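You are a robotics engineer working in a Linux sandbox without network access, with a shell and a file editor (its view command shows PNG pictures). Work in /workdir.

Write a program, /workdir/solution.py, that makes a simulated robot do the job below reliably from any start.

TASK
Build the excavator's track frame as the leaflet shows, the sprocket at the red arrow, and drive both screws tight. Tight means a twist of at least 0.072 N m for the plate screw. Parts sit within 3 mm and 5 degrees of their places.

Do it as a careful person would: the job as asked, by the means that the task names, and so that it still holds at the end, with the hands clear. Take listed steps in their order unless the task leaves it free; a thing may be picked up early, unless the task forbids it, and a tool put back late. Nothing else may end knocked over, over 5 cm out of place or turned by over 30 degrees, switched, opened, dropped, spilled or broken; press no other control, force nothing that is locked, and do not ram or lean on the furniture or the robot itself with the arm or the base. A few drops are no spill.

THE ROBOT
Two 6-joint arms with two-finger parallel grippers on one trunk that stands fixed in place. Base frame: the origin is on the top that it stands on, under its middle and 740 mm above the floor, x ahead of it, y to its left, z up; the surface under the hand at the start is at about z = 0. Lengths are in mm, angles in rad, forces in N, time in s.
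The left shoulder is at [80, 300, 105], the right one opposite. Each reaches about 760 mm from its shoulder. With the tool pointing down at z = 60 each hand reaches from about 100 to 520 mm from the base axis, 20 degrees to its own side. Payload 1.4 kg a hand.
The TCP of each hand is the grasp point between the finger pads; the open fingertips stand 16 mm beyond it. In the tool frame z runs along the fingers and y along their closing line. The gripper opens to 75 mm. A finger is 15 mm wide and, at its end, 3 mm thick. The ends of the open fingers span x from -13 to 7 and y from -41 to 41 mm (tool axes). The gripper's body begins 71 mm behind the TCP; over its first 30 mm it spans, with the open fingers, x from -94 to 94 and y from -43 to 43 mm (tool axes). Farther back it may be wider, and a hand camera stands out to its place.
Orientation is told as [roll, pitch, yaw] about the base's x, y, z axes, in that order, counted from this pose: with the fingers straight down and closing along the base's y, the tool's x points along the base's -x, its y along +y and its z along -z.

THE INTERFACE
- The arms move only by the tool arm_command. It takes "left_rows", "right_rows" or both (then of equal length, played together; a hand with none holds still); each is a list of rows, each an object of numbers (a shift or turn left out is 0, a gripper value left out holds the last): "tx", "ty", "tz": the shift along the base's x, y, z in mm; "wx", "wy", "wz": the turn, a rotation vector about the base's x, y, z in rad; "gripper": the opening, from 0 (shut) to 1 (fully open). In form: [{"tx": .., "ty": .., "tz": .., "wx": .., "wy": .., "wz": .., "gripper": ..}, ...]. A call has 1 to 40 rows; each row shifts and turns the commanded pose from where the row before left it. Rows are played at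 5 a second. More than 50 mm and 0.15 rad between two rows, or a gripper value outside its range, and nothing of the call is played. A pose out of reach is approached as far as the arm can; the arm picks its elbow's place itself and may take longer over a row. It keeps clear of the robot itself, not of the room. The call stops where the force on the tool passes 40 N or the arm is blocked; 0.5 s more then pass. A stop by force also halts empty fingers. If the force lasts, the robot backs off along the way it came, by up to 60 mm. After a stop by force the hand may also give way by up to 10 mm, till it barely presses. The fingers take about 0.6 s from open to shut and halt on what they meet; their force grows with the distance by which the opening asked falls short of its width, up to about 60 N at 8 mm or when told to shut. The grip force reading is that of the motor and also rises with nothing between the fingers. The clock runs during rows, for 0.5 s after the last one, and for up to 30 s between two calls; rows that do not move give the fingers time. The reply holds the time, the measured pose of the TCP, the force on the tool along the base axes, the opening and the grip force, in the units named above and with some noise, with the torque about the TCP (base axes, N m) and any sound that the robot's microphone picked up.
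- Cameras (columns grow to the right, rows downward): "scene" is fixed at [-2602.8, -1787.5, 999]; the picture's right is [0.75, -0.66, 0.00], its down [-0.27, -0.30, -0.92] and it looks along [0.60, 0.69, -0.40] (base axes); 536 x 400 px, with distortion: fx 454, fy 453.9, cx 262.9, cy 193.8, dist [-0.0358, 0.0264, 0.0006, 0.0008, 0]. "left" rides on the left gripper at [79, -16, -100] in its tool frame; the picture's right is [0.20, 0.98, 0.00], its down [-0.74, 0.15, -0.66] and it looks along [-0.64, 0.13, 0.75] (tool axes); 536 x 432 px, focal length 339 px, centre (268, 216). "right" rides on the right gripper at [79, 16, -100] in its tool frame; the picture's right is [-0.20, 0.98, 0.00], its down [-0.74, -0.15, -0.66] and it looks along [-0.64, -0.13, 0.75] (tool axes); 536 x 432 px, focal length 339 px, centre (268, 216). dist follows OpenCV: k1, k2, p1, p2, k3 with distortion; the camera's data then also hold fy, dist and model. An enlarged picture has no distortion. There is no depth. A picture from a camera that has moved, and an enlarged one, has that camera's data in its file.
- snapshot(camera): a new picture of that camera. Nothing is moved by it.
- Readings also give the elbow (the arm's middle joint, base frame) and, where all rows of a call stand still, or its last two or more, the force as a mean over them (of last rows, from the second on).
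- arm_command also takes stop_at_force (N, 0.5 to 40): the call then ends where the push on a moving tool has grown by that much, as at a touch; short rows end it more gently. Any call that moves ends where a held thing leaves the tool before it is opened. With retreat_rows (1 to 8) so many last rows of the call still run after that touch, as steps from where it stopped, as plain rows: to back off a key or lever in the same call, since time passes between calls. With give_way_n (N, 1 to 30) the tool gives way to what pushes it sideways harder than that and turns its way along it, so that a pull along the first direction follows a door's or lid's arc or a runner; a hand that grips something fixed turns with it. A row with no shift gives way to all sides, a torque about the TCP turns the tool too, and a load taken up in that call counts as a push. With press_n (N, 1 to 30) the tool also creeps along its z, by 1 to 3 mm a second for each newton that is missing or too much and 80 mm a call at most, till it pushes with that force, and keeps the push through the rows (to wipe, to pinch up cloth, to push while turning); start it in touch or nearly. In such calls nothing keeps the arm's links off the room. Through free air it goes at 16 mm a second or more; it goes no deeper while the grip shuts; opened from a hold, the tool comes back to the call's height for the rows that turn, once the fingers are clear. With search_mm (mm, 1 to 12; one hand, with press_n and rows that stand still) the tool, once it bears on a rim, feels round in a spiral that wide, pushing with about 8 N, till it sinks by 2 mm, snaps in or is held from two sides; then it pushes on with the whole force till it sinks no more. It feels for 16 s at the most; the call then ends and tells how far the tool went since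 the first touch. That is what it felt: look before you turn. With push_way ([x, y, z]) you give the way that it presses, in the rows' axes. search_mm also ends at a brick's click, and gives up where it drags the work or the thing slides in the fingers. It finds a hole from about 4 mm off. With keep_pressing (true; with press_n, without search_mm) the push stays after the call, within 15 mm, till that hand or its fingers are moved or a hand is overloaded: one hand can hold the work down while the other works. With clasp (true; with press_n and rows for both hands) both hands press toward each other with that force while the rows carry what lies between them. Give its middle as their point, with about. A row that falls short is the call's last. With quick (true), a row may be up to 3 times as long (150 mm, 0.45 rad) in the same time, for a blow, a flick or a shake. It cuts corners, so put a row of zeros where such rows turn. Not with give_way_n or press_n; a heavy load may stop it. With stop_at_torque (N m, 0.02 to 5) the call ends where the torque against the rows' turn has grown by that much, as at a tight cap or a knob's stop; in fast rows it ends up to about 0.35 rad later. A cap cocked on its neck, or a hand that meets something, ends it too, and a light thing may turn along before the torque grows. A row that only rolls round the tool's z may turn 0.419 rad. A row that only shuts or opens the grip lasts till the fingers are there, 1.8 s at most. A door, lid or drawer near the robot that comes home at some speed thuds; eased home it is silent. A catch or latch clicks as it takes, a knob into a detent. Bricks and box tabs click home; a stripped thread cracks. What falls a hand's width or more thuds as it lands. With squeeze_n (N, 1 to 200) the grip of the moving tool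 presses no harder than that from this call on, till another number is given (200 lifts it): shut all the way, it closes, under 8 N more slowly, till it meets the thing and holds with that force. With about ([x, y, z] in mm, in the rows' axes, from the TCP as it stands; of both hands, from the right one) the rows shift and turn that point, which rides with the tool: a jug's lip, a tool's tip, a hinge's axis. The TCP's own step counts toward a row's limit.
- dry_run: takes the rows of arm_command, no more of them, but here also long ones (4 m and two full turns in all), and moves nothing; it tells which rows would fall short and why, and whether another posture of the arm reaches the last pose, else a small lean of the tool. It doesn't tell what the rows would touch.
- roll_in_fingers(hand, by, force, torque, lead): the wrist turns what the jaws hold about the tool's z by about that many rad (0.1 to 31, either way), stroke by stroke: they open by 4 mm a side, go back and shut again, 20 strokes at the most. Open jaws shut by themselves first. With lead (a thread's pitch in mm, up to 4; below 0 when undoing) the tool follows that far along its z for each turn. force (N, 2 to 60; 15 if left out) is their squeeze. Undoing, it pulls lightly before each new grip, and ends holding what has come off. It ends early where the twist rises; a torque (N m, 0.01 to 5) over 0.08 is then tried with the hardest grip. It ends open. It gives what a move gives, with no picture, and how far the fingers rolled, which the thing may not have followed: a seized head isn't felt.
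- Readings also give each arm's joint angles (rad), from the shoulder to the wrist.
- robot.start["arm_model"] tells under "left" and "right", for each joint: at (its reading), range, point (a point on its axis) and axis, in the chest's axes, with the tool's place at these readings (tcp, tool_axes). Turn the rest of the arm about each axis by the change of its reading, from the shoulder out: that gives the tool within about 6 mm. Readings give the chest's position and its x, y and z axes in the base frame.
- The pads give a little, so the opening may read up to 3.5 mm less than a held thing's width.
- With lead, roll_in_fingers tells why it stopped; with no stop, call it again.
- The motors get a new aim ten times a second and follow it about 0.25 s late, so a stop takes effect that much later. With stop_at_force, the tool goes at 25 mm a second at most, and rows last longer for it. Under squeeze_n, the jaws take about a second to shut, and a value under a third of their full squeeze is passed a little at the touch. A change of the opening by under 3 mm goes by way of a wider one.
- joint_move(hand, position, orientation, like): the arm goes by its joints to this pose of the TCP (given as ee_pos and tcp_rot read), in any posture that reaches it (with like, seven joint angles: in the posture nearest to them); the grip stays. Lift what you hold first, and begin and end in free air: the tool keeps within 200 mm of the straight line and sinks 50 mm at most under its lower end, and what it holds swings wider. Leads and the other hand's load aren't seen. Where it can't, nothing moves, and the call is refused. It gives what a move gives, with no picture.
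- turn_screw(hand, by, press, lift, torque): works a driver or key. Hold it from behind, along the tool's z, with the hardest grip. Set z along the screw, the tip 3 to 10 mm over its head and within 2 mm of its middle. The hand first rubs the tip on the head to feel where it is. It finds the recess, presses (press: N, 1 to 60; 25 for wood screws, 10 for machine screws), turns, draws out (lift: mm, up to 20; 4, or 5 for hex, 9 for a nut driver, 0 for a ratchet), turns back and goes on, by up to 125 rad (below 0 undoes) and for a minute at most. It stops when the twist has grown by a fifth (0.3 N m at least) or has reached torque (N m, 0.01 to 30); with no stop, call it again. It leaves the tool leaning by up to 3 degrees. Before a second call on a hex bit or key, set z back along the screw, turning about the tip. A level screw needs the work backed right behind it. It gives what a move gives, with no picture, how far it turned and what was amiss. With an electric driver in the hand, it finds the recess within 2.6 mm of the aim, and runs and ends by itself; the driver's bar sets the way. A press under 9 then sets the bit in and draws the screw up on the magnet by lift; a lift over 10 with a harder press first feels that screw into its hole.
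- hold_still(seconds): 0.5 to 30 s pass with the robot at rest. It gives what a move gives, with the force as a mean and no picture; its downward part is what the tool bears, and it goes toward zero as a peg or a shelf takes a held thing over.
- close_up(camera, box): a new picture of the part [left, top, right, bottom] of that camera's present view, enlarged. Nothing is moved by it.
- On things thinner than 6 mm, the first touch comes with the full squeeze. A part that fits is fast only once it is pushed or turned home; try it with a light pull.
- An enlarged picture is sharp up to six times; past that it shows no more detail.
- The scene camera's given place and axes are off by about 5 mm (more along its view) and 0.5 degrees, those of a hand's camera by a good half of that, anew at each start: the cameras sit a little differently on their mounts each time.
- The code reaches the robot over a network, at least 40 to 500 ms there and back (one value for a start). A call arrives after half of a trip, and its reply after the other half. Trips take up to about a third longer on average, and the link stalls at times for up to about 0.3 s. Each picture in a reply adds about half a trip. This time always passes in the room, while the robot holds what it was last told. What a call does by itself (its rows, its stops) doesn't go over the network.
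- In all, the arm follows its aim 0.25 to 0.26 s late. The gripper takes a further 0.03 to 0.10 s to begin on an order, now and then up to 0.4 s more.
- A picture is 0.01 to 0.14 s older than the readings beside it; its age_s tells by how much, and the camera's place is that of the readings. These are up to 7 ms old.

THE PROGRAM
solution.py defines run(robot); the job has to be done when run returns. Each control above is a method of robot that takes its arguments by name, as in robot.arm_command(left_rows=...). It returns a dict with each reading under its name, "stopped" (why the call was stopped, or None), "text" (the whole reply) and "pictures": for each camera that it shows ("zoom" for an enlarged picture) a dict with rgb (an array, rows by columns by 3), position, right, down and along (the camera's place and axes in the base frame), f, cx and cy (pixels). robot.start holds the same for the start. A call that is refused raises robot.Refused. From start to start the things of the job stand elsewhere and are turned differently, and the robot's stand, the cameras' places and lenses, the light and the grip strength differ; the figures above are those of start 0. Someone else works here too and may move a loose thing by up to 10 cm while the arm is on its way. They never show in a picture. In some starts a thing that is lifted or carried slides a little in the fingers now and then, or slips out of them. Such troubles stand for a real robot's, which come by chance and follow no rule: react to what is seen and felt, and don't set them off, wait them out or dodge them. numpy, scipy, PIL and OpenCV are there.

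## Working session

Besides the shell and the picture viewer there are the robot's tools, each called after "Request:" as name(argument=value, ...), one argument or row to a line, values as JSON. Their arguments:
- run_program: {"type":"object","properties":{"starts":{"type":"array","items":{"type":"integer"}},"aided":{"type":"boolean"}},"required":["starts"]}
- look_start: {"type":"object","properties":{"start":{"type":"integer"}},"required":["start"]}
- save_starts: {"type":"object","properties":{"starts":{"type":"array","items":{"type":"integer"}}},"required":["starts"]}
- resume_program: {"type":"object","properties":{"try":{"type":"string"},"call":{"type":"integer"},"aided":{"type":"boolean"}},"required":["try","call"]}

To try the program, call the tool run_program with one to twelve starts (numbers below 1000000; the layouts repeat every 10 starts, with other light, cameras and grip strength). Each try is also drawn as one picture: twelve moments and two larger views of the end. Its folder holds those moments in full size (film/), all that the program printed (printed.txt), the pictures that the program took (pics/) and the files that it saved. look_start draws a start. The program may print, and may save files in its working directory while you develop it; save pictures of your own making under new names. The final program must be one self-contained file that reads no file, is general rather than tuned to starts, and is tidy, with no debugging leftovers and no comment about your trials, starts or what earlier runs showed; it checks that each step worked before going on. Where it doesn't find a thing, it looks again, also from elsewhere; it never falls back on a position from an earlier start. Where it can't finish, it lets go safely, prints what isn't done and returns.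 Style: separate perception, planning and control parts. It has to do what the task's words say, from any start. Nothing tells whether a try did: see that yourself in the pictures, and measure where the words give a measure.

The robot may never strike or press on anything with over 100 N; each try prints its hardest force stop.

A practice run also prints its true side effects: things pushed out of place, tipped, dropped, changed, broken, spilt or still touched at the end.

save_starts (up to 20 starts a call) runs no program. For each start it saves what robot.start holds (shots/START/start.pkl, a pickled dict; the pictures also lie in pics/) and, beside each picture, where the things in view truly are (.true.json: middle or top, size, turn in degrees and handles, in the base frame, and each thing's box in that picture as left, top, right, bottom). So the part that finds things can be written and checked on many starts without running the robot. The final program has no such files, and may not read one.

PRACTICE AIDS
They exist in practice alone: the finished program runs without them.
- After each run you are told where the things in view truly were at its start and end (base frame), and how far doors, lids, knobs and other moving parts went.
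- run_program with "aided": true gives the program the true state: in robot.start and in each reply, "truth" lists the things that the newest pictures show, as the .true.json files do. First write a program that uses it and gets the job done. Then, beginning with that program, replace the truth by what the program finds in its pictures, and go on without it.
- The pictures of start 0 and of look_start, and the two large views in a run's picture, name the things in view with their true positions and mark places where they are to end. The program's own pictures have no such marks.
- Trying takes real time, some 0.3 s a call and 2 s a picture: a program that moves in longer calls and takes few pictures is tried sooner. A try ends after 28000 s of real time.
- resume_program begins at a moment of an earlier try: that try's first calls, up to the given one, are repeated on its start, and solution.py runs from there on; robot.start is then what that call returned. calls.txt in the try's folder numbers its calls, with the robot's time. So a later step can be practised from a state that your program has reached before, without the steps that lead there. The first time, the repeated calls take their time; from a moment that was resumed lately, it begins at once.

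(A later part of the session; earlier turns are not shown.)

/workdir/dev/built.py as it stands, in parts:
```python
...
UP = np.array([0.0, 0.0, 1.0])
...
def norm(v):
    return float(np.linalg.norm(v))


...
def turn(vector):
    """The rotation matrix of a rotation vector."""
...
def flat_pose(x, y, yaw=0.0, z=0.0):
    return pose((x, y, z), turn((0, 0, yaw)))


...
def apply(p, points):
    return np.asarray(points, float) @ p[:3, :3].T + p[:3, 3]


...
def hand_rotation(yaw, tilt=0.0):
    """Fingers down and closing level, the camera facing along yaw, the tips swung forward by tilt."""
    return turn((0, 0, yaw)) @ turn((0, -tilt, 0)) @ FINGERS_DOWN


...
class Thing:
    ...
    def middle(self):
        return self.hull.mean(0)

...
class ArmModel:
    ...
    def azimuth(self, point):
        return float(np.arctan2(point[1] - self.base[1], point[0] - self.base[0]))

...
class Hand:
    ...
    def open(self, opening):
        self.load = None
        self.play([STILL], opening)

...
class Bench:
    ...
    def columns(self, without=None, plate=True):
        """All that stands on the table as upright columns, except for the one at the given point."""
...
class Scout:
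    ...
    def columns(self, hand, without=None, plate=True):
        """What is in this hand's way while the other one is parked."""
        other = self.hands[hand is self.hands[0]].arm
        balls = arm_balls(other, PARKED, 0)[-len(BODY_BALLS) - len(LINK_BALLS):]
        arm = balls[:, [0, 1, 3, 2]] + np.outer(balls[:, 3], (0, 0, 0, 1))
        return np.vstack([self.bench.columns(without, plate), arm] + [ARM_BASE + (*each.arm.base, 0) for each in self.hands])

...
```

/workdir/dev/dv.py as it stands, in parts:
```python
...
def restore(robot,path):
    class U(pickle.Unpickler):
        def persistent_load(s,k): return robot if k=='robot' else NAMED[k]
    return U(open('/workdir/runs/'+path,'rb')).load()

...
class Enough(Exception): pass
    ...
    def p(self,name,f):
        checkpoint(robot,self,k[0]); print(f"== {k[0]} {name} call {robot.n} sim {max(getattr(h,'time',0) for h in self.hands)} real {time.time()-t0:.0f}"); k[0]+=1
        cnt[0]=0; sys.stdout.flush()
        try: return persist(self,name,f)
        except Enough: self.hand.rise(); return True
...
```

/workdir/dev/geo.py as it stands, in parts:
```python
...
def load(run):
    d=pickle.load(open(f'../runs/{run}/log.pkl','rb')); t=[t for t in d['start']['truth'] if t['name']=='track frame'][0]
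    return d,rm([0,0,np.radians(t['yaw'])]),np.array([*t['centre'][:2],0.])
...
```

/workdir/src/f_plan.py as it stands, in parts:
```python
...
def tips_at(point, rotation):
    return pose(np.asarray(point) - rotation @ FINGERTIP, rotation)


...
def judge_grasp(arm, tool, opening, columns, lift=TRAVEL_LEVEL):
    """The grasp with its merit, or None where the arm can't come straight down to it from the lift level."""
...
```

```bash
cd /workdir; sed -n 300,570p src/i_job.py
```

```text
        views = [hand.look()] + [close] * bool(close)
        fit = fit_lying(views, sheet.shape, sheet.pose, 10, np.radians(np.arange(-4.5, 5, 1.5)), others)
        if not fit.good:
            raise Setback(f"the {sheet.shape.name} isn't where it was")
        self.bench.note(sheet, fit.pose)

    def let_go_near(self, point):
        """Whether the last part left the fingers over that point."""
        return not self.hand.load and self.last_place is not None and norm((self.last_place - point)[:2]) < 25

    def mount(self, seat):
        """Puts a part on its seat, unless one that slipped has landed there."""
        frame = self.bench.frame
        frame.pose = levelled(frame.pose, 0.0)
        point = apply(frame.pose, (*seat.at, seat.level))
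        if not (self.let_go_near(point) and self.is_seated(self.hand, seat)):
            self.slide_on(*self.fetch(seat.shape, point), seat)
            if not self.is_seated(self.hand, seat):
                raise Setback(f"the {seat.shape.name} isn't down on its seat")
        self.bench.fill(seat)

    def slide_on(self, hand, put, seat):
        """Slides the part in the hand down its pin."""
        def aim(level):
            return poised(hand.load, put.tool, apply(frame.pose, (*seat.at, level)), frame.pose[:3, 2])

        frame = self.bench.frame
        hand.go(aim(seat.pin_top + 14), 8, 1.5)
        self.measure(hand, frame, self.measure_load(hand))
        hand.go(aim(seat.pin_top + 3), 8, 0.6)
        for _ in range(5):
            hand.go(aim(seat.entry + 3), 4, 0.5)
            self.measure(hand, frame, self.measure_load(hand))
            hand.settle(aim(seat.entry + 2))
            if hand.lower(aim(seat.entry - 5), 1.5, within=0.7) < 1:
                break
        else:
            raise Setback(f"the {seat.shape.name} doesn't go over its pin")
        hand.lower(aim(seat.level + 0.5), 5.0)
        self.last_place = hand.carried[:3, 3]
        hand.open(release_opening(seat.shape))
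        hand.rise(55, 8)

    def is_seated(self, hand, seat):
        """Looks whether a part is down on that seat; one that is stuck on the pin counts as loose."""
        bench, frame = self.bench, self.bench.frame
        point = apply(frame.pose, (*seat.at, seat.level + 14))
        bench.forget(point)
        for _ in self.stations(hand, point):
            close = hand.look(point, 2 * seat.shape.radius + 50)
            self.measure(hand, frame, close)
            others = [(other.shape, frame.pose @ other.pose) for other in bench.filled if other.at != seat.at]
            fit = fit_on_pin(close, seat.shape, frame.pose @ seat.pose, (0, 4, 8, 13, 18, 23), others)
            if fit.good:
                hand.rise()
                stuck = apply(inverse(frame.pose), fit.pose[:3, 3])[2] > seat.level + 4
                bench.loose += [Thing(seat.shape, fit.pose)] * int(stuck)
                return not stuck
        return False

    def lift_plate(self):
        bench, plate = self.bench, self.bench.plate
        seat = levelled(bench.frame.pose, POST_TOP)
        for hand in self.hands:
            if hand not in self.ready:
                self.prepare(hand)
            self.make_ready(hand, PLATE_OPENING)
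            hold = plan_plate_hold(hand.arm, plate.pose, seat, self.columns(hand, plate=False))
            if hold is not None:
                break
        else:
            raise Setback("no arm can both lift the side plate and lay it on")
        self.hand = hand
        self.travel(hand, above(hand.arm, plate.pose @ hold), PLATE_OPENING)
        for height in (28, 10):
            hand.go(shifted(plate.pose @ hold, (height + 2) * UP), 10, 0.6)
            self.measure(hand, plate)
        if hand.lower(plate.pose @ hold) > 2.5:
            raise Setback("something is in the way at the side plate")
        held = inverse(hand.tool) @ plate.pose
        hand.grip(60)
        hand.load = Thing(PLATE, held)
        if not hand.holds:
            raise Setback("the fingers missed the side plate")
        bench.plate, bench.rest = None, plate.pose if bench.rest is None else bench.rest
        hand.rise(stride=6)

    def lay_plate_down(self, hand, place):
        tool = place @ inverse(hand.load.pose)
        self.travel(hand, above(hand.arm, tool))
        hand.go(shifted(tool, 10 * UP), 8, 1.0)
        hand.lower(tool)
        hand.open(PLATE_OPENING)
        self.bench.plate = Thing(PLATE, place)
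        hand.rise()

    def lay_plate(self):
        """Lays the side plate over all pins, arrow over arrow."""
        def aim(level, aside=0.0):
            return frame.pose @ pose((0, aside, level)) @ inverse(hand.load.pose)

        def roomy(aside):
            grasp = judge_grasp(hand.arm, aim(48, aside), PLATE_WIDTH, columns, 50)
            return (grasp and keeps_clear(hand.arm, grasp.postures)
                    and clearance(arm_balls(hand.arm, grasp.postures[1], PLATE_WIDTH, load_balls(PLATE, hand.load.pose)), columns) > 6)

        bench, frame = self.bench, self.bench.frame
        if not self.hand.load:
            self.lift_plate()
        hand, columns = self.hand, self.columns(self.hand)
        frame.pose = levelled(frame.pose, 0.0)
        sides = [next(filter(roomy, (75 * side, 60 * side, 45 * side)), None) for side in (-1, 1)]
        sides = list(filter(None, sides)) or [0.0]
        self.travel(hand, above(hand.arm, aim(48, sides[0])))
        for _ in range(3):
            hand.rise(48)
            seen = []
            for aside in sides:
                hand.line(aim(48, aside), 15)
                hand.rest()
                self.measure_plate_in_hand(hand)
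                self.measure(hand, frame)
                seen.append(frame.pose)
            frame.pose = nudged(seen[0], difference(seen[-1], seen[0]) / 2)
            hand.line(aim(44), 10)
            for _ in range(3):
                hand.go(aim(AXLE_TOP + 3), 4, 0.4)
                if hand.lower(aim(POST_TOP), 1.5, within=0.7) < 2:
                    return self.release_plate(hand)
        raise Setback("the side plate doesn't go over the pins")

    def measure_plate_in_hand(self, hand):
        view = hand.look()
        guess = search(view, PLATE, hand.carried, 12, np.radians(np.arange(-4, 5)))[0]
        fit = refine([view], PLATE, guess, [3] * 3 + [0.04] * 3)
        if not fit.good:
            raise Setback("the side plate isn't seen between the fingers")
        hand.load.pose = inverse(view.tool) @ fit.pose

    def release_plate(self, hand):
        bench = self.bench
        bench.plate = Thing(PLATE, hand.carried)
        hand.open(PLATE_OPENING)
        hand.rise(stride=8)
        self.measure(hand, bench.plate)
        off = difference(bench.plate.pose, bench.frame.pose @ pose(POST_TOP * UP))
        if off[2] > 3.5 or norm(off[:2]) > 3:
            raise Setback("the side plate isn't down on the posts")
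        bench.plate_on = True

    def set_screw(self, post):
        """Sets a screw into its post, unless one that slipped has landed there."""
        point = apply(self.bench.plate.pose, (*post, -2))
        if not (self.let_go_near(point) and self.stands_in_hole(self.hand, post)):
            self.insert_screw(*self.fetch(SCREW, point), post)
            if not self.stands_in_hole(self.hand, post):
                raise Setback("the screw doesn't stand in its hole")

    def insert_screw(self, hand, put, post):
        """Feels for the plate with the screw in the hand, then sinks it through the hole."""
        def aim(height, aside=0.0):
            return poised(hand.load, put.tool, apply(plate.pose, (post[0], post[1] + aside, PLATE_THICKNESS + height)))

        def height_of(point):
            return apply(inverse(plate.pose), point)[2] - PLATE_THICKNESS

        plate = self.bench.plate
        hand.go(aim(8, -6), 8, 1.0)
        self.measure(hand, plate, self.measure_load(hand))
        if not judge_grasp(hand.arm, aim(0), SCREW_OPENING, self.columns(hand, apply(plate.pose, (*post, 0))), 55):
            raise Setback("the screw sits too crooked between the fingers")
        hand.line(aim(3, -6), 8)
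        if not hand.touch_down(12):
            raise Setback("the screw doesn't meet the plate")
        view = self.measure_load(hand)
        self.measure(hand, plate, view)
        foot = hand.carried[:3, 3]
        distance = norm(foot - view.eye) * height_of(view.eye) / (height_of(view.eye) - height_of(foot))
        hand.load.pose = inverse(hand.tool) @ at_distance(hand.carried, view.eye, distance)
        for _ in range(10):
            hand.play([-2.5 * SINK])
            hand.line(aim(2.5), 3)
            self.measure(hand, plate, self.measure_load(hand, keep_depth=True))
            hand.settle(aim(1.5), 0.5)
            hand.play([SINK * (height_of(hand.carried[:3, 3]) + 2.5) / 4] * 4)
            hand.play([SINK])
            if height_of(hand.carried[:3, 3]) < -1.5:
                hand.lower(aim(SCREW_TRAVEL - SCREW_LENGTH), 2.0, 3.0)
                held, jutting = hand.load.pose, lowest_corner(hand.tool) - hand.carried[2, 3]
                self.measure_load(hand, [(PLATE, plate.pose)], keep_depth=True)
                if height_of(hand.carried[:3, 3]) < -np.clip(jutting / 2, 1.5, 3):
                    break
                hand.load.pose = held
                hand.play([-2.5 * SINK] * 2)
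        else:
            raise Setback("the screw doesn't go into its hole")
        self.last_place = hand.carried[:3, 3]
        hand.open(SCREW_OPENING)
        hand.line(shifted(hand.tool, 6 * UP), 3)

    def stands_in_hole(self, hand, post):
        """Looks whether a screw stands in that post, and notes how high."""
        for _ in self.stations(hand, apply(self.bench.plate.pose, (*post, PLATE_THICKNESS))):
            gap = self.gap_under_head(hand, post, (SCREW_TRAVEL, 7, 9))
            if gap is not None:
                hand.rise()
                self.bench.screwed[post] = gap
                return True
        return False

    def gap_under_head(self, hand, post, guesses):
        """Measures the plate and how high a screw's head stands over it; None where the screw isn't seen."""
        plate = self.bench.plate
        close = hand.look(apply(plate.pose, (*post, PLATE_THICKNESS + guesses[0])), 40)
        self.measure(hand, plate, close)
        home = plate.pose @ pose((*post, PLATE_THICKNESS - SCREW_LENGTH))
        fit = fit_on_pin(close, SCREW, home, guesses, [(PLATE, plate.pose)])
        return float(fit.pose[2, 3] - home[2, 3]) if fit.good else None

    def drive_screw(self, post):
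        """Turns a screw in with the fingertips, stroke by stroke, until twice in a row its twist stops the hand."""
        def over_post(height):
            return apply(plate.pose, (*post, PLATE_THICKNESS + height))

        def grip_height():
            return max(bench.screwed[post] - 0.5, 1.0)

        bench, plate = self.bench, self.bench.plate
        for hand in self.ready:
            self.make_ready(hand, SCREW_OPENING)
            first, last = plan_stroke(hand.arm, over_post(1), self.columns(hand, over_post(1)))
            if first - last > 0.5:
                break
        else:
            raise Setback("no hand has room to turn the screw")
        self.hand, rotation, stops = hand, hand_rotation(first), 0
        self.travel(hand, above(hand.arm, tips_at(over_post(0), rotation)), SCREW_OPENING)
        hand.go(tips_at(over_post(14), rotation), 10, 1.5)
        self.measure(hand, plate)
        for _ in range(int(60 / (first - last)) + 6):
            hand.go(tips_at(over_post(grip_height() + 1), rotation), 3, 1.5)
            gap = self.gap_under_head(hand, post, [bench.screwed[post]])
            bench.screwed[post] = bench.screwed[post] if gap is None else gap
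            if stops >= 2 and bench.screwed[post] < 1:
                return hand.rise()
            hand.settle(tips_at(over_post(grip_height()), rotation), 0.7)
            if hand.push > 5:
                hand.play([-SINK])
            hand.grip(42)
            if hand.opening < 5:
                raise Setback("the fingers missed the screw's head")
            stopped = hand.twirl(over_post(grip_height()), first, last, 0.05 if stops else 0.14, stop_at_torque=0.1)
            stops = stops + 1 if stopped else 0
            reached = first - 1.6 + wrap(hand_yaw(hand.tool) - first + 1.6)
            bench.screwed[post] = max(0.0, bench.screwed[post] - SCREW_PITCH * (first - reached) / (2 * np.pi))
            hand.open(SCREW_OPENING)
            hand.play([-3 * SINK])
            hand.twirl(over_post(grip_height() + 3), reached, first)
        raise Setback("the screw doesn't get tight")


def run(robot):
    undone = Builder(robot).build()
    print("Not done: " + "; ".join(undone) + "." if undone else "The track frame is built and both screws are tight.")
```

```bash
cd /workdir/dev; cat dv.py; cat t_id.py; cat t_l5b.py; cat ../solution.py; cat traced.py; cat build.py
```

```text
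import sys; sys.path[:0]=['/workdir/src','/workdir/dev']
import built
from built import *
import pickle,time
np.set_printoptions(suppress=True,precision=2,linewidth=200)
LOG=[]; TRACE=[]
_view_of=Hand.view_of
def _vo(self,picture):
    v=_view_of(self,picture); LOG.append(dict(tag=sys._getframe(2).f_code.co_name,side=self.side,rgb=cv2.imencode('.png',v.rgb)[1],f=v.f,centre=v.centre,read_tool=v.reading,q=self.q.copy(),opening=v.opening,errors=self.arm.errors.copy(),mount=self.arm.mount,truth=getattr(self.robot,'truth',None),t=getattr(self,'time',0),load=self.load and (self.load.shape.name,self.load.pose.copy()))); print(f'[{len(LOG)-1}]',end=''); return v
Hand.view_of=_vo
_take=Hand.take
def take(self,reply):
    extra=[l for l in reply['text'].split('\n') if not l.startswith(('left_','right_','chest','time')) and 'joints allow' not in l and 'stops so far' not in l and 'of its own' not in l and l!='taken']
    if extra or reply['stopped']: print('  !',self.side,reply['time'],reply['stopped'],extra)
    self.time=reply['time']; self.F=np.array(reply[self.side+'_contact_force']); self.G=reply[self.side+'_grasp_force']
    return _take(self,reply)
Hand.take=take
class Spy:
    def __init__(s,robot): s._r=robot; s.start=robot.start; s.Refused=robot.Refused; s.truth=robot.start.get('truth'); s.n=0
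    def __getattr__(s,k):
        f=getattr(s._r,k)
        def g(**kw):
            o=f(**kw); s.n+=1
            if o.get('truth'): s.truth=o['truth']
            return o
        return g
_play=Hand.play
def play(self,steps,opening=None,**o):
    a=self.tool
    try: return _play(self,steps,opening,**o)
    finally: TRACE.append(dict(by=sys._getframe(1).f_code.co_name,side=self.side,t=self.time,n=getattr(self.robot,'n',0),pic=len(LOG),cmd=np.sum(steps,0),did=difference(self.tool,a),tip=apply(self.tool,FINGERTIP),pt=apply(self.tool,self.point),F=self.F,G=self.G,tw=self.twist,op=self.opening,q=self.q,tool=self.tool))
Hand.play=play
def save(robot,**k): pickle.dump(dict(start=robot.start,pics=LOG,trace=TRACE,**k),open('log.pkl','wb'))
def true(robot,name,near=None):
    ts=[t for t in robot.truth if t['name']==name]
    if near is not None: ts.sort(key=lambda t:norm(np.array(t['centre'][:2])-near[:2]))
    return ts[0] if ts else None
def tpose(t): return flat_pose(t['centre'][0],t['centre'][1],np.radians(t['yaw']),t['foot_top_z'][0])
def rgb_of(p): return p['rgb'] if p['rgb'].ndim==3 else cv2.imdecode(p['rgb'],1)
def view_of(d,k,arm=None):
    p=d['pics'][k]
    if arm is None:
        arm=ArmModel(d['start'],p['side']); arm.mount=p['mount']; arm.errors=p['errors']
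    cam=p['read_tool']@arm.given_mount
    return View(dict(rgb=rgb_of(p),f=p['f'],cx=p['centre'][0]+.5,cy=p['centre'][1]+.5,position=cam[:3,3],right=cam[:3,0],down=cam[:3,1],along=cam[:3,2]),arm,p['q'],p['opening'])
def tipped(start,side):
    arm=ArmModel(start,side); arm.mount=camera_mount(View(start['pictures'][side],arm,read_joints(start,side),75)); return arm
def loadrun(r):
    import glob
    return pickle.load(open(glob.glob(f'/workdir/runs/{r}*/log.pkl')[0],'rb'))
def overlay(v,things,k=1,others=()):
    im=cv2.resize(v.rgb,None,fx=k,fy=k,interpolation=cv2.INTER_CUBIC)
    for (s,p),c in zip(things,itertools.cycle([(0,255,0),(255,0,255),(0,255,255),(255,60,0)])):
        for u in v.outline(s,p,others)[1]: cv2.circle(im,tuple(np.round((u+0.5)*k-0.5).astype(int)),0 if k<2 else 1,c,-1)
    return im
def true_columns(layout,skip=()):
    C=[(0,0,52,70),(0,0,25,900),(60,300,45,130),(60,-300,45,130)]
    for t in layout:
        if 'size' not in t or t['name'] in ('plate rest','track frame') or any(t is s for s in skip): continue
        T=tpose(t); a,b,h=t['size']; top=t['foot_top_z'][1]
        if a<60: C.append((*t['centre'][:2],a/2*(1.3 if 'electric' in t['name'] else 1),top)); continue
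        for x in np.arange(-a/2+8,a/2,16):
            for y in np.arange(-b/2+8,b/2,16):
                p=apply(T,(x,y,0)); C.append((p[0],p[1],10,min(top,(y+b/2+8)*1.4) if 'leaflet' in t['name'] else top))
    return np.array(C,float)
LAY=pickle.load(open('/workdir/dev/layouts.pkl','rb'))
SH={s.name:s for s in PARTS}
NAMED={**SH,'PLATE':PLATE,'FRAME':FRAME,**{f'seat{i}':s for i,s in enumerate(SEATS)}}
class _P(pickle.Pickler):
    def persistent_id(s,o):
        if isinstance(o,Spy): return 'robot'
        for k,v in NAMED.items():
            if o is v: return k
    def reducer_override(s,o):
        if isinstance(o,View): return _mkview,(o.__dict__.setdefault('_jpg',None) is None and o.__dict__.update(_jpg=cv2.imencode('.jpg',o.rgb,[1,93])[1]) or o._jpg,{k:v for k,v in o.__dict__.items() if k not in ('rgb','lab','edge_field','_jpg')})
        return NotImplemented
def _mkview(png,d):
    v=View.__new__(View); v.__dict__.update(d); v.rgb=cv2.imdecode(png,1); return v
def checkpoint(robot,J,name):
    with open(f'ck_{name}.pkl','wb') as f: _P(f).dump(J)
def restore(robot,path):
    class U(pickle.Unpickler):
        def persistent_load(s,k): return robot if k=='robot' else NAMED[k]
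    return U(open('/workdir/runs/'+path,'rb')).load()

# ---- tracing
def fmt(p): return f"{np.round(p[:3,3],1)} lean {np.degrees(lean_of(p)):.1f} yaw {np.degrees(yaw_of(p)):.1f}"
def wrapf(name,show):
    f=getattr(built,name)
    def g(*a,**k):
        r=f(*a,**k); m=show(r,*a,**k)
        if m: print('   ',name,m)
        return r
    setattr(built,name,g)
def wrapm(cls,name,show,before=None):
    f=getattr(cls,name)
    def g(self,*a,**k):
        if before: print(before(self,*a,**k))
        r=f(self,*a,**k); m=show and show(r,self,*a,**k)
        if m: print('   ',name,m)
        return r
    g.__name__=name; setattr(cls,name,g)
def show_route(r,*a):
    if not r: return 'none'
    t=r.transfer
    return f"{r.mode.name} {r.merit:.0f} {r.hand.side} {r.thing.middle.round()} lies {r.thing.lies} pick q {t.pick.postures[1].round(2)} yaw {np.degrees(hand_yaw(t.pick.tool)):.0f} gap {t.pick.gap:.0f} merit {t.pick.merit:.0f}+{t.put.merit:.0f} tilt {np.pi-lean_of(t.pick.tool):.2f} put q {t.put.postures[1].round(2)} gap {t.put.gap:.0f} at {t.put.tool[:3,3].round()}"
def trace():
    sf=lambda r,shape: f"{shape.name} {fmt(r.pose)} share {r.share:.2f} n {r.count}"
    wrapf('fit_lying',lambda r,v,shape,*a,**k: sys._getframe(2).f_code.co_name!='fit_part' and sf(r,shape))
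    wrapf('fit_held',lambda r,v,shape,g,*a,**k: f"{shape.name} moved {np.round(v.tool[:3,:3].T@(r.pose-g)[:3,3],1)} lean {np.degrees(lean_of(r.pose)):.1f} share {r.share:.2f} n {r.count}")
    wrapf('fit_on_pin',lambda r,v,shape,seat,*a,**k: f"{shape.name} off {np.round((r.pose-seat)[:3,3],1)} lean {np.degrees(lean_of(r.pose)):.1f} share {r.share:.2f} n {r.count}")
    wrapf('identify',lambda r,v,c,px,reach: f"{r.shape.name} {fmt(r.pose)}" if r else f"none at {v.on_level(px,10).round()}")
    wrapf('learn',lambda r,arm,s,u: f"{np.round(r,1)} {[fmt(t.pose) for t in u]} base {arm.errors[21:24].round(1)}")
    wrapf('plan_stroke',lambda r,*a: f"{r[0]-r[1]:.2f}")
    wrapf('plan_plate_hold',lambda r,*a: 'none' if r is None else f"{r[:3,3].round()} {np.degrees(np.pi-lean_of(r)):.0f}")
    wrapm(Handler,'route',show_route)
    wrapm(Handler,'shoving_route',show_route)
    wrapm(Hand,'lower',lambda r,h,tool,*a,**k: f"left {r:.1f} miss {h.miss(tool).round(1)} F {h.push}")
    wrapm(Hand,'grip',lambda r,h,*a: sys._getframe(2).f_code.co_name!='drive_screw' and f"opening {h.opening}")
    wrapm(Hand,'twirl',lambda r,h,*a,**k: k and f"stop {r} twist {h.twist} opening {h.opening}")
    wrapm(Hand,"would_pass",lambda r,h,way: not r and f"no {len(way)} {np.round(way[-1],2).tolist()}")
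    wrapm(Scout,'prepare',None,lambda s,h: f'  prepare {h.side}')
    wrapm(Scout,'find_again',lambda r,s,h,sheet: fmt(sheet.pose))
class Enough(Exception): pass
def develop(robot,resume=None,step=0,stop=None,strokes=None):
    robot=Spy(robot); t0=time.time(); trace()
    J=restore(robot,f'{resume}/ck_{step}.pkl') if resume else Builder(robot)
    if not hasattr(J.bench.map,'airy'):
        from t_carve import remake
        J.bench.map=remake(resume)[1]; J.bench.remap()
    steps=list(J.steps())[:stop]; persist=Builder.persist; k=STEP; k[0]=step
    def p(self,name,f):
        checkpoint(robot,self,k[0]); print(f"== {k[0]} {name} call {robot.n} sim {max(getattr(h,'time',0) for h in self.hands)} real {time.time()-t0:.0f}"); k[0]+=1
        cnt[0]=0; sys.stdout.flush()
        try: return persist(self,name,f)
        except Enough: self.hand.rise(); return True
    cnt=[0]; tw=Hand.twirl
    def twirl(self,*a,**kw):
        r=tw(self,*a,**kw); cnt[0]+=not kw
        if strokes and cnt[0]>=strokes: raise Enough()
        return r
    Hand.twirl=twirl
    Builder.persist=p; Builder.steps=lambda self: steps[step:]
    try: undone=J.build()
    finally: save(robot)
    print('UNDONE',undone,'sim',max(h.time for h in J.hands),'real',round(time.time()-t0))
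def layout_of(robot):
    t=[t for t in robot.start['truth'] if t['name'] in('track frame','side plate')]
    for k in range(10):
        if all(any(u['name']==v['name'] and norm(np.subtract(u['centre'],v['centre']))<3 for u in LAY[k] if 'centre' in u) for v in t): return k
def let_fall(h,why):
    print('  INJECTED DROP',why,h.load.shape.name,h.carried[:3,3].round())
    h.play([STILL],min(75,h.opening+16)); h.play([STILL],0); raise Setback('the held thing left the tool')
def inject(rise=(),over=()):
    """test faults: lets the load fall in these steps, at the top of the lift or over its place"""
    rise,over=list(rise),list(over); r0=Hand.rise; m0=Handler.measure_load
    def r(self,*a,**k):
        r0(self,*a,**k)
        if self.load and STEP[0]-1 in rise and sys._getframe(1).f_code.co_name in('pick','lift_plate'): rise.remove(STEP[0]-1); let_fall(self,'rise')
    def m(self,hand,*a,**k):
        if STEP[0]-1 in over: over.remove(STEP[0]-1); let_fall(hand,'over')
        return m0(self,hand,*a,**k)
    Hand.rise=r; Handler.measure_load=m
STEP=[0]
from dv import *
import glob
# features of every identification in the logs
out=[]
for run in sys.argv[1:]:
    d=loadrun(run); txt=open(f'/workdir/runs/{run}/printed.txt').read(); lay=LAY[int(run.split('start')[1])%10]
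    cols={}
    for side in ('right','left'):
        ks=[k for k,p in enumerate(d['pics']) if p['side']==side and p['tag']=='overlook'][:6]
        if ks: cols[side]=TableColour([view_of(d,k) for k in ks])
    for m in re.finditer(r'\[(\d+)\]    identify (?!none)([a-z ]+) \[(.*?)\] lean (\S+)',txt):
        k=int(m[1]); shape=SH[m[2]]; pos=np.array(m[3].split(),float); lying=float(m[4])>40
        v=view_of(d,k); colour=cols[d['pics'][k]['side']]
        lvl=12. if pos[2]>8 and not lying else 0.
        fit=fit_part(v,shape,v.pixels(pos+(0 if lying else shape.height/2)*UP),shape.height*.6 if lying else 3,lying,lvl)
        th=Thing(shape,fit.pose); hull=th.hull; scale=norm(fit.pose[:3,3]-v.eye)/v.f
        around=covered(v,[hull],5/scale)&~covered(v,[hull],1.5/scale)
        dist=min(norm(np.array(t['centre'][:2])-th.middle[:2]) for t in lay if t['name']==shape.name)
        inside=covered(v,[apply(fit.pose,s.hull) for s in shape.solids])
        print(run[-2:],k,shape.name.ljust(14),'LY' if lying else 'st','ok ' if dist<7 else '???',th.middle.round(),f"share {fit.share:.2f} least {fit.least_share:.2f} n {fit.count} sight {v.in_sight(hull).mean():.2f} around {colour.table(v)[around].mean():.2f} inside {colour.table(v)[inside].mean():.2f}")
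from dv import *
J=restore(None,'047_start35/ck_8.pkl'); arm=J.hands[0].arm
print([(t.shape.name,t.middle.round()) for t in J.bench.loose if 'track' in t.shape.name], arm.errors.round(3))
B=flat_pose(225,-482,np.radians(-65))
block=[(*apply(B,(x,y,0))[:2],4,70) for x in np.linspace(-91,91,47) for y in np.linspace(-31,31,17) if abs(y)>30 or abs(x)>90 or x<-40]
drv=[(*apply(B,(-41+x,y,0))[:2],12,226) for x in(-9,0,9) for y in(-9,0,9)]
C=np.array(block+drv+[(243,-520,16,196)]); BASE=np.array([(60,-300,45,130)])
R=np.array([111,-393,0.])
def gap(t,op,lift=40):
    q=arm.solve(t)
    if q is None: return None
    hi=arm.solve(raised_to(t,lift),q)
    if hi is None: return None
    return min(clearance(arm_balls(arm,p,op),C) for p in (q,hi)),min(gap_to(arm_balls(arm,p,op),BASE) for p in (q,hi)),hi,q
out=[]
ys=np.arange(-135,76,15)
for roll in (-0.45,-0.3,-0.15,0,0.15,0.3):
  print(f'r{roll:5.2f}',''.join(f'{y:8d}' for y in ys))
  for tilt in (.3,.15,0,-.15,-.3,-.45,-.6):
    s=''
    for yaw in ys:
        rot=hand_rotation(np.radians(yaw),tilt)@turn((roll,0,0))
        g=gap(tips_at(R+13*UP,rot),32)
        if not g: s+='       .'; continue
        s+=f' {g[0]:3.0f}/{g[1]:3.0f}' if min(g[:2])>0 else '       x'
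        if min(g[:2])>0: out.append(dict(yaw=yaw,tilt=tilt,roll=roll,gap=g[:2],qs=g[2:]))
    print(f'{tilt:6.2f}',s)
print(len(out)); pickle.dump(out,open('l5c.pkl','wb'))
import sys; sys.path.insert(0,'/workdir/dev')
from dv import *
def run(robot):
    robot=Spy(robot); J=restore(robot,'047_start35/ck_8.pkl'); errors=J.hands[0].arm.errors
    S=Scout(robot); S.unfold(); H=S.hands[0]; arm=H.arm; arm.errors=errors
    H.swing([FOLDED+(-1.0,0,0,0,0,0)],32)
    R=np.array([111,-393,13.]); out=[]
    for roll,tilt,yaw in itertools.product((-0.6,-0.45,-0.3,-0.15,0,0.2),(.3,.15,0,-.15,-.3,-.45,-.6,-.75),range(-135,61,15)):
        if (yaw>-60 and tilt<0 and yaw<45 and roll!=0) or (yaw>=45 and roll not in(0,0.2)): continue
        rot=hand_rotation(np.radians(yaw),tilt)@turn((roll,0,0)); d=np.array([0.707,-0.707,0])
        far=tips_at(R+36*d,rot); q=arm.solve(far,margin=-0.1)
        if q is None: continue
        hi=arm.solve(raised_to(far,60),q,margin=-0.1)
        if hi is None: continue
        lead=thinned(H.readings_along([np.r_[p[0],TUCKED[1:5],p[5]] for p in (H.q,hi)]+[hi])[1:],14)
        ds=np.arange(36,-25,-3.); rs=[]
        for s in ds:
            p=arm.solve(tips_at(R+s*d,rot),q,margin=-0.1)
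            if p is None: break
            q=p; rs.append(arm.forward(q)[0])
        try: txt=robot.dry_run(right_rows=as_rows(steps_between([H.read]+lead+rs)))['text']
        except robot.Refused as e: txt='refused'
        m=re.search(r"fall short: row ([\d, ]+)",txt); rows=[int(r)-1-len(lead) for r in re.findall(r'\d+',m[1])] if m else []
        out.append(dict(roll=roll,tilt=tilt,yaw=yaw,ds=ds[:len(rs)],short=rows,rs=rs,txt=txt))
    pickle.dump(out,open('probe.pkl','wb')); print(len(out))
# one self-contained file: the program plus the tracing of dv.py
b=open('/workdir/dev/built.py').read(); d=open('/workdir/dev/dv.py').read()
d=d.replace("import sys; sys.path[:0]=['/workdir/src','/workdir/dev']","import sys").replace("LAY=pickle.load(open('/workdir/dev/layouts.pkl','rb'))","")
open('/workdir/solution.py','w').write(f'''import sys, types
for name, text in (("built", {b!r}), ("dv", {d!r})):
    sys.modules[name] = types.ModuleType(name)
    exec(compile(text, name + ".py", "exec"), sys.modules[name].__dict__)
def run(robot):
    sys.modules["dv"].develop(robot)
''')
import glob,re,sys
out=[]
for f in sorted(glob.glob('/workdir/src/[a-z]_*.py')):
    s=re.sub(r'^from [a-z]_\w+ import \*\n','',open(f).read(),flags=re.M)
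    out.append(s.strip('\n')+'\n')
open('/workdir/dev/built.py','w').write('\n\n'.join(out))
if len(sys.argv)>1: open('/workdir/solution.py','w').write('\n\n'.join(out))
```

```bash
cd /workdir/dev; nproc; python - <<'E'
import pickle, numpy as np
P=pickle.load(open('/workdir/runs/048_start35/probe.pkl','rb'))
print(len(P)); print(P[0])
L=pickle.load(open('l5c.pkl','rb'))
print(type(L), len(L)); 
print(list(L.items())[:3] if isinstance(L,dict) else L[:3])
E
```

```text
2
455
{'roll': -0.6, 'tilt': 0.3, 'yaw': -135, 'ds': array([ 36.,  33.,  30.,  27.,  24.,  21.,  18.,  15.,  12.,   9.,   6.,
         3.,   0.,  -3.,  -6.,  -9., -12., -15., -18.]), 'short': [-1, 0, 1, 2, 3, 4, 5, 6, 7, 8, 9, 10, 11, 12, 13, 14, 15, 16, 17, 18], 'rs': [array([[ 6.86025285e-01,  6.92942198e-01,  2.21811672e-01,
         1.45229452e+02],
       [ 6.84371514e-01, -5.11076181e-01, -5.20035353e-01,
        -4.02079634e+02],
       [-2.46991779e-01,  5.08558991e-01, -8.24841084e-01,
         1.78974979e+01],
       [ 0.00000000e+00,  0.00000000e+00,  0.00000000e+00,
         1.00000000e+00]]), array([[ 6.86396188e-01,  6.92179312e-01,  2.23042761e-01,
         1.43400285e+02],
       [ 6.84416581e-01, -5.11177008e-01, -5.19876918e-01,
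        -3.99926875e+02],
       [-2.45833716e-01,  5.09495699e-01, -8.24608948e-01,
         1.80305420e+01],
       [ 0.00000000e+00,  0.00000000e+00,  0.00000000e+00,
         1.00000000e+00]]), array([[ 6.86816698e-01,  6.91315301e-01,  2.24423659e-01,
         1.41603542e+02],
       [ 6.84450318e-01, -5.11272014e-01, -5.19739059e-01,
        -3.97775992e+02],
       [-2.44562027e-01,  5.10572309e-01, -8.24321134e-01,
         1.81794054e+01],
       [ 0.00000000e+00,  0.00000000e+00,  0.00000000e+00,
         1.00000000e+00]]), array([[ 6.87295691e-01,  6.90331816e-01,  2.25979240e-01,
         1.39844607e+02],
       [ 6.84467400e-01, -5.11355356e-01, -5.19634562e-01,
        -3.95628938e+02],
       [-2.43164576e-01,  5.11818019e-01, -8.23961956e-01,
         1.83475968e+01],
       [ 0.00000000e+00,  0.00000000e+00,  0.00000000e+00,
         1.00000000e+00]]), array([[ 6.87844391e-01,  6.89206150e-01,  2.27738833e-01,
         1.38130152e+02],
       [ 6.84460584e-01, -5.11420085e-01, -5.19579836e-01,
        -3.93488404e+02],
       [-2.41627405e-01,  5.13268331e-01, -8.23511881e-01,
         1.85392915e+01],
       [ 0.00000000e+00,  0.00000000e+00,  0.00000000e+00,
         1.00000000e+00]]), array([[ 6.88476620e-01,  6.87910506e-01,  2.29736979e-01,
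         1.36468206e+02],
       [ 6.84419659e-01, -5.11456028e-01, -5.19598366e-01,
        -3.91358363e+02],
       [-2.39936812e-01,  5.14967831e-01, -8.22944992e-01,
         1.87598770e+01],
       [ 0.00000000e+00,  0.00000000e+00,  0.00000000e+00,
         1.00000000e+00]]), array([[ 6.89209378e-01,  6.86411016e-01,  2.32013685e-01,
         1.34868342e+02],
       [ 6.84330189e-01, -5.11448306e-01, -5.19723794e-01,
        -3.89244651e+02],
       [-2.38081131e-01,  5.16972482e-01, -8.22226749e-01,
         1.90163280e+01],
       [ 0.00000000e+00,  0.00000000e+00,  0.00000000e+00,
         1.00000000e+00]]), array([[ 6.90063444e-01,  6.84666907e-01,  2.34613876e-01,
         1.33341783e+02],
       [ 6.84171731e-01, -5.11375213e-01, -5.20004263e-01,
        -3.87155813e+02],
       [-2.36053989e-01,  5.19352114e-01, -8.21311084e-01,
         1.93176717e+01],
       [ 0.00000000e+00,  0.00000000e+00,  0.00000000e+00,
         1.00000000e+00]]), array([[ 6.91063870e-01,  6.82630248e-01,  2.37585084e-01,
         1.31901267e+02],
       [ 6.83915378e-01, -5.11205294e-01, -5.20508312e-01,
        -3.85104295e+02],
       [-2.33859965e-01,  5.22192581e-01, -8.20136833e-01,
         1.96755176e+01],
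       [ 0.00000000e+00,  0.00000000e+00,  0.00000000e+00,
         1.00000000e+00]]), array([[ 6.92240089e-01,  6.80247209e-01,  2.40971769e-01,
         1.30560382e+02],
       [ 6.83520531e-01, -5.10893578e-01, -5.21332366e-01,
        -3.83108044e+02],
       [-2.31523957e-01,  5.25596315e-01, -8.18623949e-01,
         2.01045606e+01],
       [ 0.00000000e+00,  0.00000000e+00,  0.00000000e+00,
         1.00000000e+00]]), array([[ 6.93625071e-01,  6.77462515e-01,  2.44803598e-01,
         1.29331879e+02],
       [ 6.82931066e-01, -5.10377426e-01, -5.22608881e-01,
        -3.81192453e+02],
       [-2.29105697e-01,  5.29678604e-01, -8.16670776e-01,
         2.06228058e+01],
       [ 0.00000000e+00,  0.00000000e+00,  0.00000000e+00,
         1.00000000e+00]]), array([[ 6.95252623e-01,  6.74229798e-01,  2.49074226e-01,
         1.28224185e+02],
       [ 6.82071731e-01, -5.09573647e-01, -5.24512013e-01,
        -3.79392254e+02],
       [-2.26719967e-01,  5.34554842e-01, -8.14155500e-01,
         2.12509958e+01],
       [ 0.00000000e+00,  0.00000000e+00,  0.00000000e+00,
         1.00000000e+00]]), array([[ 6.97151547e-01,  6.70531115e-01,  2.53707990e-01,
         1.27235239e+02],
       [ 6.80847076e-01, -5.08380871e-01, -5.27253401e-01,
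        -3.77752213e+02],
       [-2.24559522e-01,  5.40311868e-01, -8.10947659e-01,
         2.20103296e+01],
       [ 0.00000000e+00,  0.00000000e+00,  0.00000000e+00,
         1.00000000e+00]]), array([[ 6.99335438e-01,  6.66407026e-01,  2.58518123e-01,
         1.26343387e+02],
       [ 6.79147559e-01, -5.06694196e-01, -5.31055161e-01,
        -3.76324294e+02],
       [-2.22909258e-01,  5.46957646e-01, -8.06937913e-01,
         2.29173054e+01],
       [ 0.00000000e+00,  0.00000000e+00,  0.00000000e+00,
         1.00000000e+00]]), array([[ 7.01788013e-01,  6.61990921e-01,  2.63175997e-01,
         1.25497398e+02],
       [ 6.76869954e-01, -5.04439423e-01, -5.36085752e-01,
        -3.75157922e+02],
       [-2.22127552e-01,  5.54354479e-01, -8.02091305e-01,
         2.39750684e+01],
       [ 0.00000000e+00,  0.00000000e+00,  0.00000000e+00,
         1.00000000e+00]]), array([[ 7.04445803e-01,  6.57527576e-01,  2.67233228e-01,
         1.24612223e+02],
       [ 6.73959065e-01, -5.01623656e-01, -5.42358633e-01,
        -3.74280816e+02],
       [-2.22565249e-01,  5.62166519e-01, -7.96513349e-01,
         2.51629253e+01],
       [ 0.00000000e+00,  0.00000000e+00,  0.00000000e+00,
         1.00000000e+00]]), array([[ 7.07182608e-01,  6.53347648e-01,  2.70239912e-01,
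         1.23580952e+02],
       [ 6.70468687e-01, -4.98373682e-01, -5.49632070e-01,
        -3.73673560e+02],
       [-2.24420360e-01,  5.69877640e-01, -7.90490340e-01,
         2.64294708e+01],
       [ 0.00000000e+00,  0.00000000e+00,  0.00000000e+00,
         1.00000000e+00]]), array([[ 7.09764462e-01,  6.49866712e-01,  2.71859643e-01,
         1.22293853e+02],
       [ 6.66676723e-01, -4.95020027e-01, -5.57222864e-01,
        -3.73227792e+02],
       [-2.27544623e-01,  5.76739482e-01, -7.84598633e-01,
         2.76707498e+01],
       [ 0.00000000e+00,  0.00000000e+00,  0.00000000e+00,
         1.00000000e+00]]), array([[ 7.12073970e-01,  6.47165474e-01,  2.72263677e-01,
         1.20725052e+02],
       [ 6.62805299e-01, -4.91699038e-01, -5.64731078e-01,
        -3.72844466e+02],
       [-2.31602668e-01,  5.82588109e-01, -7.79070792e-01,
         2.88385702e+01],
       [ 0.00000000e+00,  0.00000000e+00,  0.00000000e+00,
         1.00000000e+00]])], 'txt': "right hand would fall short: row 11, 12, 13, 14, 15, 16, 17, 18, 19, 20, 21, 22, 23, 24, 25, 26, 27, 28, 29, 30 (row 11: the arm would meet the robot's body; short by 13.0 mm and 0.14 rad; no clear posture reaches the last pose from here)"}
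<class 'list'> 181
[{'yaw': np.int64(-45), 'tilt': 0.3, 'roll': -0.45, 'gap': (25.142117837759606, 6.16991623974711), 'qs': (array([-1.53197379, -0.41214631,  2.48579199,  1.24571815,  1.0314792 ,
       -0.81344577]), array([-1.53310534, -0.36958067,  2.57398984,  1.11544386,  1.03161188,
       -0.81473966]))}, {'yaw': np.int64(-30), 'tilt': 0.3, 'roll': -0.45, 'gap': (24.356250626052976, 33.116404699231694), 'qs': (array([-1.43979534, -0.31120043,  2.42888732,  1.297835  ,  1.05875265,
       -1.00478737]), array([-1.44087926, -0.26546099,  2.51234546,  1.16904421,  1.05894028,
       -1.00600317]))}, {'yaw': np.int64(-15), 'tilt': 0.3, 'roll': -0.45, 'gap': (20.431114646803806, 40.0739134766977), 'qs': (array([-1.34158127, -0.22977045,  2.37824684,  1.35014747,  1.09915453,
       -1.18282205]), array([-1.34251878, -0.18235194,  2.45781693,  1.2234258 ,  1.09939008,
       -1.18384316]))}]
```

```bash
cd /workdir/dev; python - <<'E'
import pickle, numpy as np
P=pickle.load(open('/workdir/runs/048_start35/probe.pkl','rb'))
L={(d['roll'],d['tilt'],int(d['yaw'])):d for d in pickle.load(open('l5c.pkl','rb'))}
D={(d['roll'],d['tilt'],d['yaw']):d for d in P}
ys=range(-135,61,15)
for roll in (-0.6,-0.45,-0.3,-0.15,0,0.2):
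    print(f'r{roll:5.2f}',''.join(f'{y:9d}' for y in ys))
    for tilt in (.3,.15,0,-.15,-.3,-.45,-.6,-.75):
        s=''
        for y in ys:
            d=D.get((roll,tilt,y))
            if not d: s+='        .'; continue
            sh=[i for i in d['short'] if i>=0]
            # last allowed offset
            if not sh: a=f"<{d['ds'][-1]:.0f}"
            elif sh[0]==0: a='no'
            else: a=f"{d['ds'][sh[0]-1]:.0f}"
            g=L.get((roll,tilt,y)); 
            s+=f" {a:>4}/{min(g['gap']):<3.0f}" if g else f" {a:>4}/-  "
        print(f'{tilt:6.2f}',s)
E
```

```text
r-0.60      -135     -120     -105      -90      -75      -60      -45      -30      -15        0       15       30       45       60
  0.30    no/-     no/-     no/-     no/-     no/-     no/-     no/-    -12/-    -12/-    -12/-     -9/-          .        .        .
  0.15    no/-     no/-     no/-     no/-     no/-     no/-     30/-    -15/-    -18/-    -15/-    -12/-     -6/-          .        .
  0.00    no/-     no/-     no/-     no/-     no/-     no/-     12/-    -18/-   <-24/-    -21/-    -15/-     -6/-          .        .
 -0.15    no/-     no/-     no/-     no/-     no/-     33/-          .        .        .        .        .        .        .        .
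 -0.30    no/-     no/-     no/-     27/-     30/-      6/-          .        .        .        .        .        .        .        .
 -0.45    no/-     no/-     no/-     18/-      6/-     -9/-          .        .        .        .        .        .        .        .
 -0.60    no/-     no/-     30/-     12/-     -3/-     -9/-          .        .        .        .        .        .        .        .
 -0.75    no/-     no/-     27/-      6/-     -6/-    -12/-          .        .        .        .        .        .        .        .
r-0.45      -135     -120     -105      -90      -75      -60      -45      -30      -15        0       15       30       45       60
  0.30    no/-     no/-     no/-     no/-     no/-     no/-     no/6     -6/24   -12/20    -9/7     -3/-     -3/-          .        .
  0.15    no/-     no/-     no/-     no/-     no/-     no/-     no/5    -12/13   -18/9    -12/-     -9/-     -3/-          .        .
  0.00    no/-     no/-     no/-     33/-     no/-     no/-     30/7    -12/1    -21/-    -18/-    -12/-     -3/-          .        .
 -0.15    no/-     no/-     33/-     24/-     36/-     no/-          .        .        .        .        .        .        .        .
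 -0.30    no/5     no/3     30/3     18/3     15/7      9/13         .        .        .        .        .        .        .        .
 -0.45    no/12    no/11    24/13    12/18    -3/20   -12/13         .        .        .        .        .        .        .        .
 -0.60    no/6     no/6     21/6      6/6     -6/7     -9/7          .        .        .        .        .        .        .        .
 -0.75    no/-     33/-     18/-      0/-     -9/-    -12/-          .        .        .        .        .        .        .        .
r-0.30      -135     -120     -105      -90      -75      -60      -45      -30      -15        0       15       30       45       60
  0.30    33/-     no/-     33/-     no/-     no/-     no/-     no/-     no/16    -6/22    -6/9      0/-      3/-          .        .
  0.15    33/-     27/-     30/-     27/-     no/-     no/-     no/-     30/12   -15/8    -12/-     -6/-      0/-          .        .
  0.00    33/-     24/9     24/-     18/-     36/-     no/-     no/-     21/-    -18/-    -18/-     -9/-     -3/-          .        .
 -0.15    33/5     24/10    21/-     15/-     21/-     24/-          .        .        .        .        .        .        .        .
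 -0.30    no/14    24/16    18/11    12/10     3/11     9/4          .        .        .        .        .        .        .        .
 -0.45    no/23    21/25    15/24     6/23    -3/14    -9/3          .        .        .        .        .        .        .        .
 -0.60    no/13    21/13    12/13     0/13    -9/13   -12/3          .        .        .        .        .        .        .        .
 -0.75    no/-     18/-      6/-     -3/-     -9/-     -3/-          .        .        .        .        .        .        .        .
r-0.15      -135     -120     -105      -90      -75      -60      -45      -30      -15        0       15       30       45       60
  0.30    24/-     24/-     21/3     27/-     no/-     no/-     no/-     no/-     18/19     3/12     3/7      9/-          .        .
  0.15    24/1     18/6     18/8     21/-     24/-     no/-     no/-     no/-      9/7     -6/-     -3/-      6/-          .        .
  0.00    24/7     18/17    15/7     15/-     15/-     no/-     no/-     no/-      3/-    -12/-     -9/-      0/-          .        .
 -0.15    21/15    15/23    12/13     6/3      3/1     24/-          .        .        .        .        .        .        .        .
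 -0.30    21/24    12/27     9/20     3/12    -3/6      0/-          .        .        .        .        .        .        .        .
 -0.45    21/30    12/29     6/24     0/15    -6/5    -12/-          .        .        .        .        .        .        .        .
 -0.60    24/18    12/18     3/19    -6/18    -9/6     -9/-          .        .        .        .        .        .        .        .
 -0.75    24/-      9/-      0/-     -9/-     -9/-     -6/-          .        .        .        .        .        .        .        .
r 0.00      -135     -120     -105      -90      -75      -60      -45      -30      -15        0       15       30       45       60
  0.30    15/6     12/6     12/9     15/4     24/-     no/-     no/-     no/-     no/9     12/9      9/10    15/5     18/4     15/-  
  0.15    15/11     9/7      6/7      9/2     15/-     no/-     no/-     no/-     no/-      3/-      6/-     12/-     15/3     15/0  
  0.00    15/17     9/11     6/6      6/4      3/-     30/-     no/-     no/-     30/-     -6/-      0/-      6/-     12/5     15/0  
 -0.15    18/24     9/16     3/8      0/3      0/-     12/-     30/-     30/-     24/-     -6/-     -6/-      3/-      9/2     15/1  
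 -0.30    15/29     6/22     3/12    -3/4     -3/-     -6/-      9/-      9/-      9/-     -3/-     -9/-      0/-      6/3     12/-  
 -0.45    15/29     6/25     0/17    -6/6     -6/-    -12/-     -9/-     -9/-     -6/-     -6/-     -9/-      0/-      6/5      9/0  
 -0.60    12/23     3/23    -3/20    -9/9     -9/-     -9/-    -15/-    -18/-    -21/-    -15/-    -12/-     -6/-      0/8      6/-  
 -0.75    12/-      0/-     -6/-     -9/-     -9/-     -6/-     -9/-    -21/-   <-24/-   <-24/-    -15/-     -6/-     -3/-      3/-  
r 0.20      -135     -120     -105      -90      -75      -60      -45      -30      -15        0       15       30       45       60
  0.30     6/-      3/-      0/-      6/-      9/-     no/-     no/-     no/-     no/-     no/-     24/-     27/-     30/-     no/-  
  0.15     6/-      3/-      0/-      3/-      0/-     30/-     no/-     no/-     no/-     no/-     15/-     21/-     30/-     30/-  
  0.00     6/-      0/-     -3/-      0/-      0/-     12/-     no/-     no/-     no/-     30/-     12/-     15/-     27/-     33/-  
 -0.15     6/-      0/-     -3/-     -6/-     -3/-     -9/-          .        .        .        .        .        .   21/-     33/-  
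 -0.30     6/-     -3/-     -6/-     -3/-     -9/-     -6/-          .        .        .        .        .        .   18/-     30/-  
 -0.45     3/-     -6/-     -9/-     -6/-     -6/-    -12/-          .        .        .        .        .        .   12/-     24/-  
 -0.60     3/-     -6/-     -9/-     -9/-     -9/-     -9/-          .        .        .        .        .        .    6/-     21/-  
 -0.75     0/-     -9/-     -9/-     -9/-          .        .        .        .        .        .        .        .    3/-     15/-  
```

```bash
cd /workdir/dev; cat > t_l5c.py <<'E'
from dv import *
J=restore(None,'047_start35/ck_8.pkl'); H=J.hands[0]; arm=H.arm
th=[t for t in J.bench.loose if 'track' in t.shape.name]; print([t.middle.round() for t in th])
t=min(th,key=lambda t:norm(t.middle[:2]-(111,-393)))
C=J.columns(H,t.middle)
print(np.degrees(arm.azimuth(t.middle)))
ys=np.arange(-135,61,15)
for roll in (-0.6,-0.45,-0.3):
  print(f'r{roll:5.2f}',''.join(f'{y:8d}' for y in ys))
  for tilt in (.45,.3,.15,0,-.15,-.3,-.45,-.6):
    s=''
    for yaw in ys:
        rot=hand_rotation(np.radians(yaw),tilt)@turn((roll,0,0))
        g=judge_grasp(arm,tips_at(apply(t.pose,12*UP),rot),38,C)
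        s+=f' {g.gap:3.0f}/{g.merit:3.0f}' if g else '       .'
    print(f'{tilt:6.2f}',s)
near=C[np.linalg.norm(C[:,:2]-t.middle[:2],axis=1)<170]
im=np.full((700,700,3),255,np.uint8)
for x,y,r,top in near[np.argsort(near[:,3])]:
    cv2.circle(im,(int(350-2*(y-t.middle[1])),int(350-2*(x-t.middle[0]))),int(2*r),(0,0,255) if top>200 else (0,160,255) if top>100 else (255,0,0) if top>60 else (160,160,160),1)
B=flat_pose(225,-482,np.radians(-65))
P=apply(B,[(-95,-35,0),(95,-35,0),(95,35,0),(-95,35,0)])
cv2.polylines(im,[np.array([(350-2*(p[1]-t.middle[1]),350-2*(p[0]-t.middle[0])) for p in P]).astype(np.int32)],True,(0,0,0),2)
cv2.circle(im,(350,350),24,(0,160,0),2)
cv2.imwrite('/tmp/a.png',im)
E
python t_l5c.py
```

```text
[array([ 110., -393.,   12.])]
-61.87243402013189
r-0.60     -135    -120    -105     -90     -75     -60     -45     -30     -15       0      15      30      45      60
  0.45        .       .       .       .       .       .       .       .       .       .       .       .       .       .
  0.30        .       .       .       .       .       .   0/-10       .       .       .       .       .       .       .
  0.15        .       .       .       .       .       .   7/  6       .       .       .       .       .       .       .
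  0.00        .       .       .       .       .  -0/ -9  10/  8       .       .       .       .       .       .       .
 -0.15        .       .       .       .       .   6/  5       .       .       .       .       .       .       .       .
 -0.30        .       .       .       .  -1/-11       .       .       .       .       .       .       .       .       .
 -0.45        .       .       .       .       .       .       .       .       .       .       .       .       .       .
 -0.60        .       .       .       .       .       .       .       .       .       .       .       .       .       .
r-0.45     -135    -120    -105     -90     -75     -60     -45     -30     -15       0      15      30      45      60
  0.45        .       .       .       .       .       .       .       .       .       .       .       .       .       .
  0.30        .       .       .       .       .       .   2/ -2  -0/ -8  -2/-13       .       .       .       .       .
  0.15        .       .       .       .       .       .   6/  8  -0/ -8       .       .       .       .       .       .
  0.00        .       .       .       .       .       .   2/ -2       .       .       .       .       .       .       .
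 -0.15        .       .       .       .       .  -0/ -7       .       .       .       .       .       .       .       .
 -0.30        .       .       .       .   0/ -6   5/  5       .       .       .       .       .       .       .       .
 -0.45        .       .       .       .  -0/ -9       .       .       .       .       .       .       .       .       .
 -0.60        .       .       .       .       .       .       .       .       .       .       .       .       .       .
r-0.30     -135    -120    -105     -90     -75     -60     -45     -30     -15       0      15      30      45      60
  0.45        .       .       .       .       .       .       .       .       .       .       .       .       .       .
  0.30        .       .       .       .       .       .       .   1/ -3  -3/-13       .       .       .       .       .
  0.15        .       .       .       .       .       .       .       .       .       .       .       .       .       .
  0.00        .       .       .       .       .       .       .       .       .       .       .       .       .       .
 -0.15        .       .       .       .  -2/ -8  -2/ -8       .       .       .       .       .       .       .       .
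 -0.30        .       .       .       .   1/ -3       .       .       .       .       .       .       .       .       .
 -0.45        .       .       .       .   0/ -7       .       .       .       .       .       .       .       .       .
 -0.60        .       .       .       .       .       .       .       .       .       .       .       .       .       .
```

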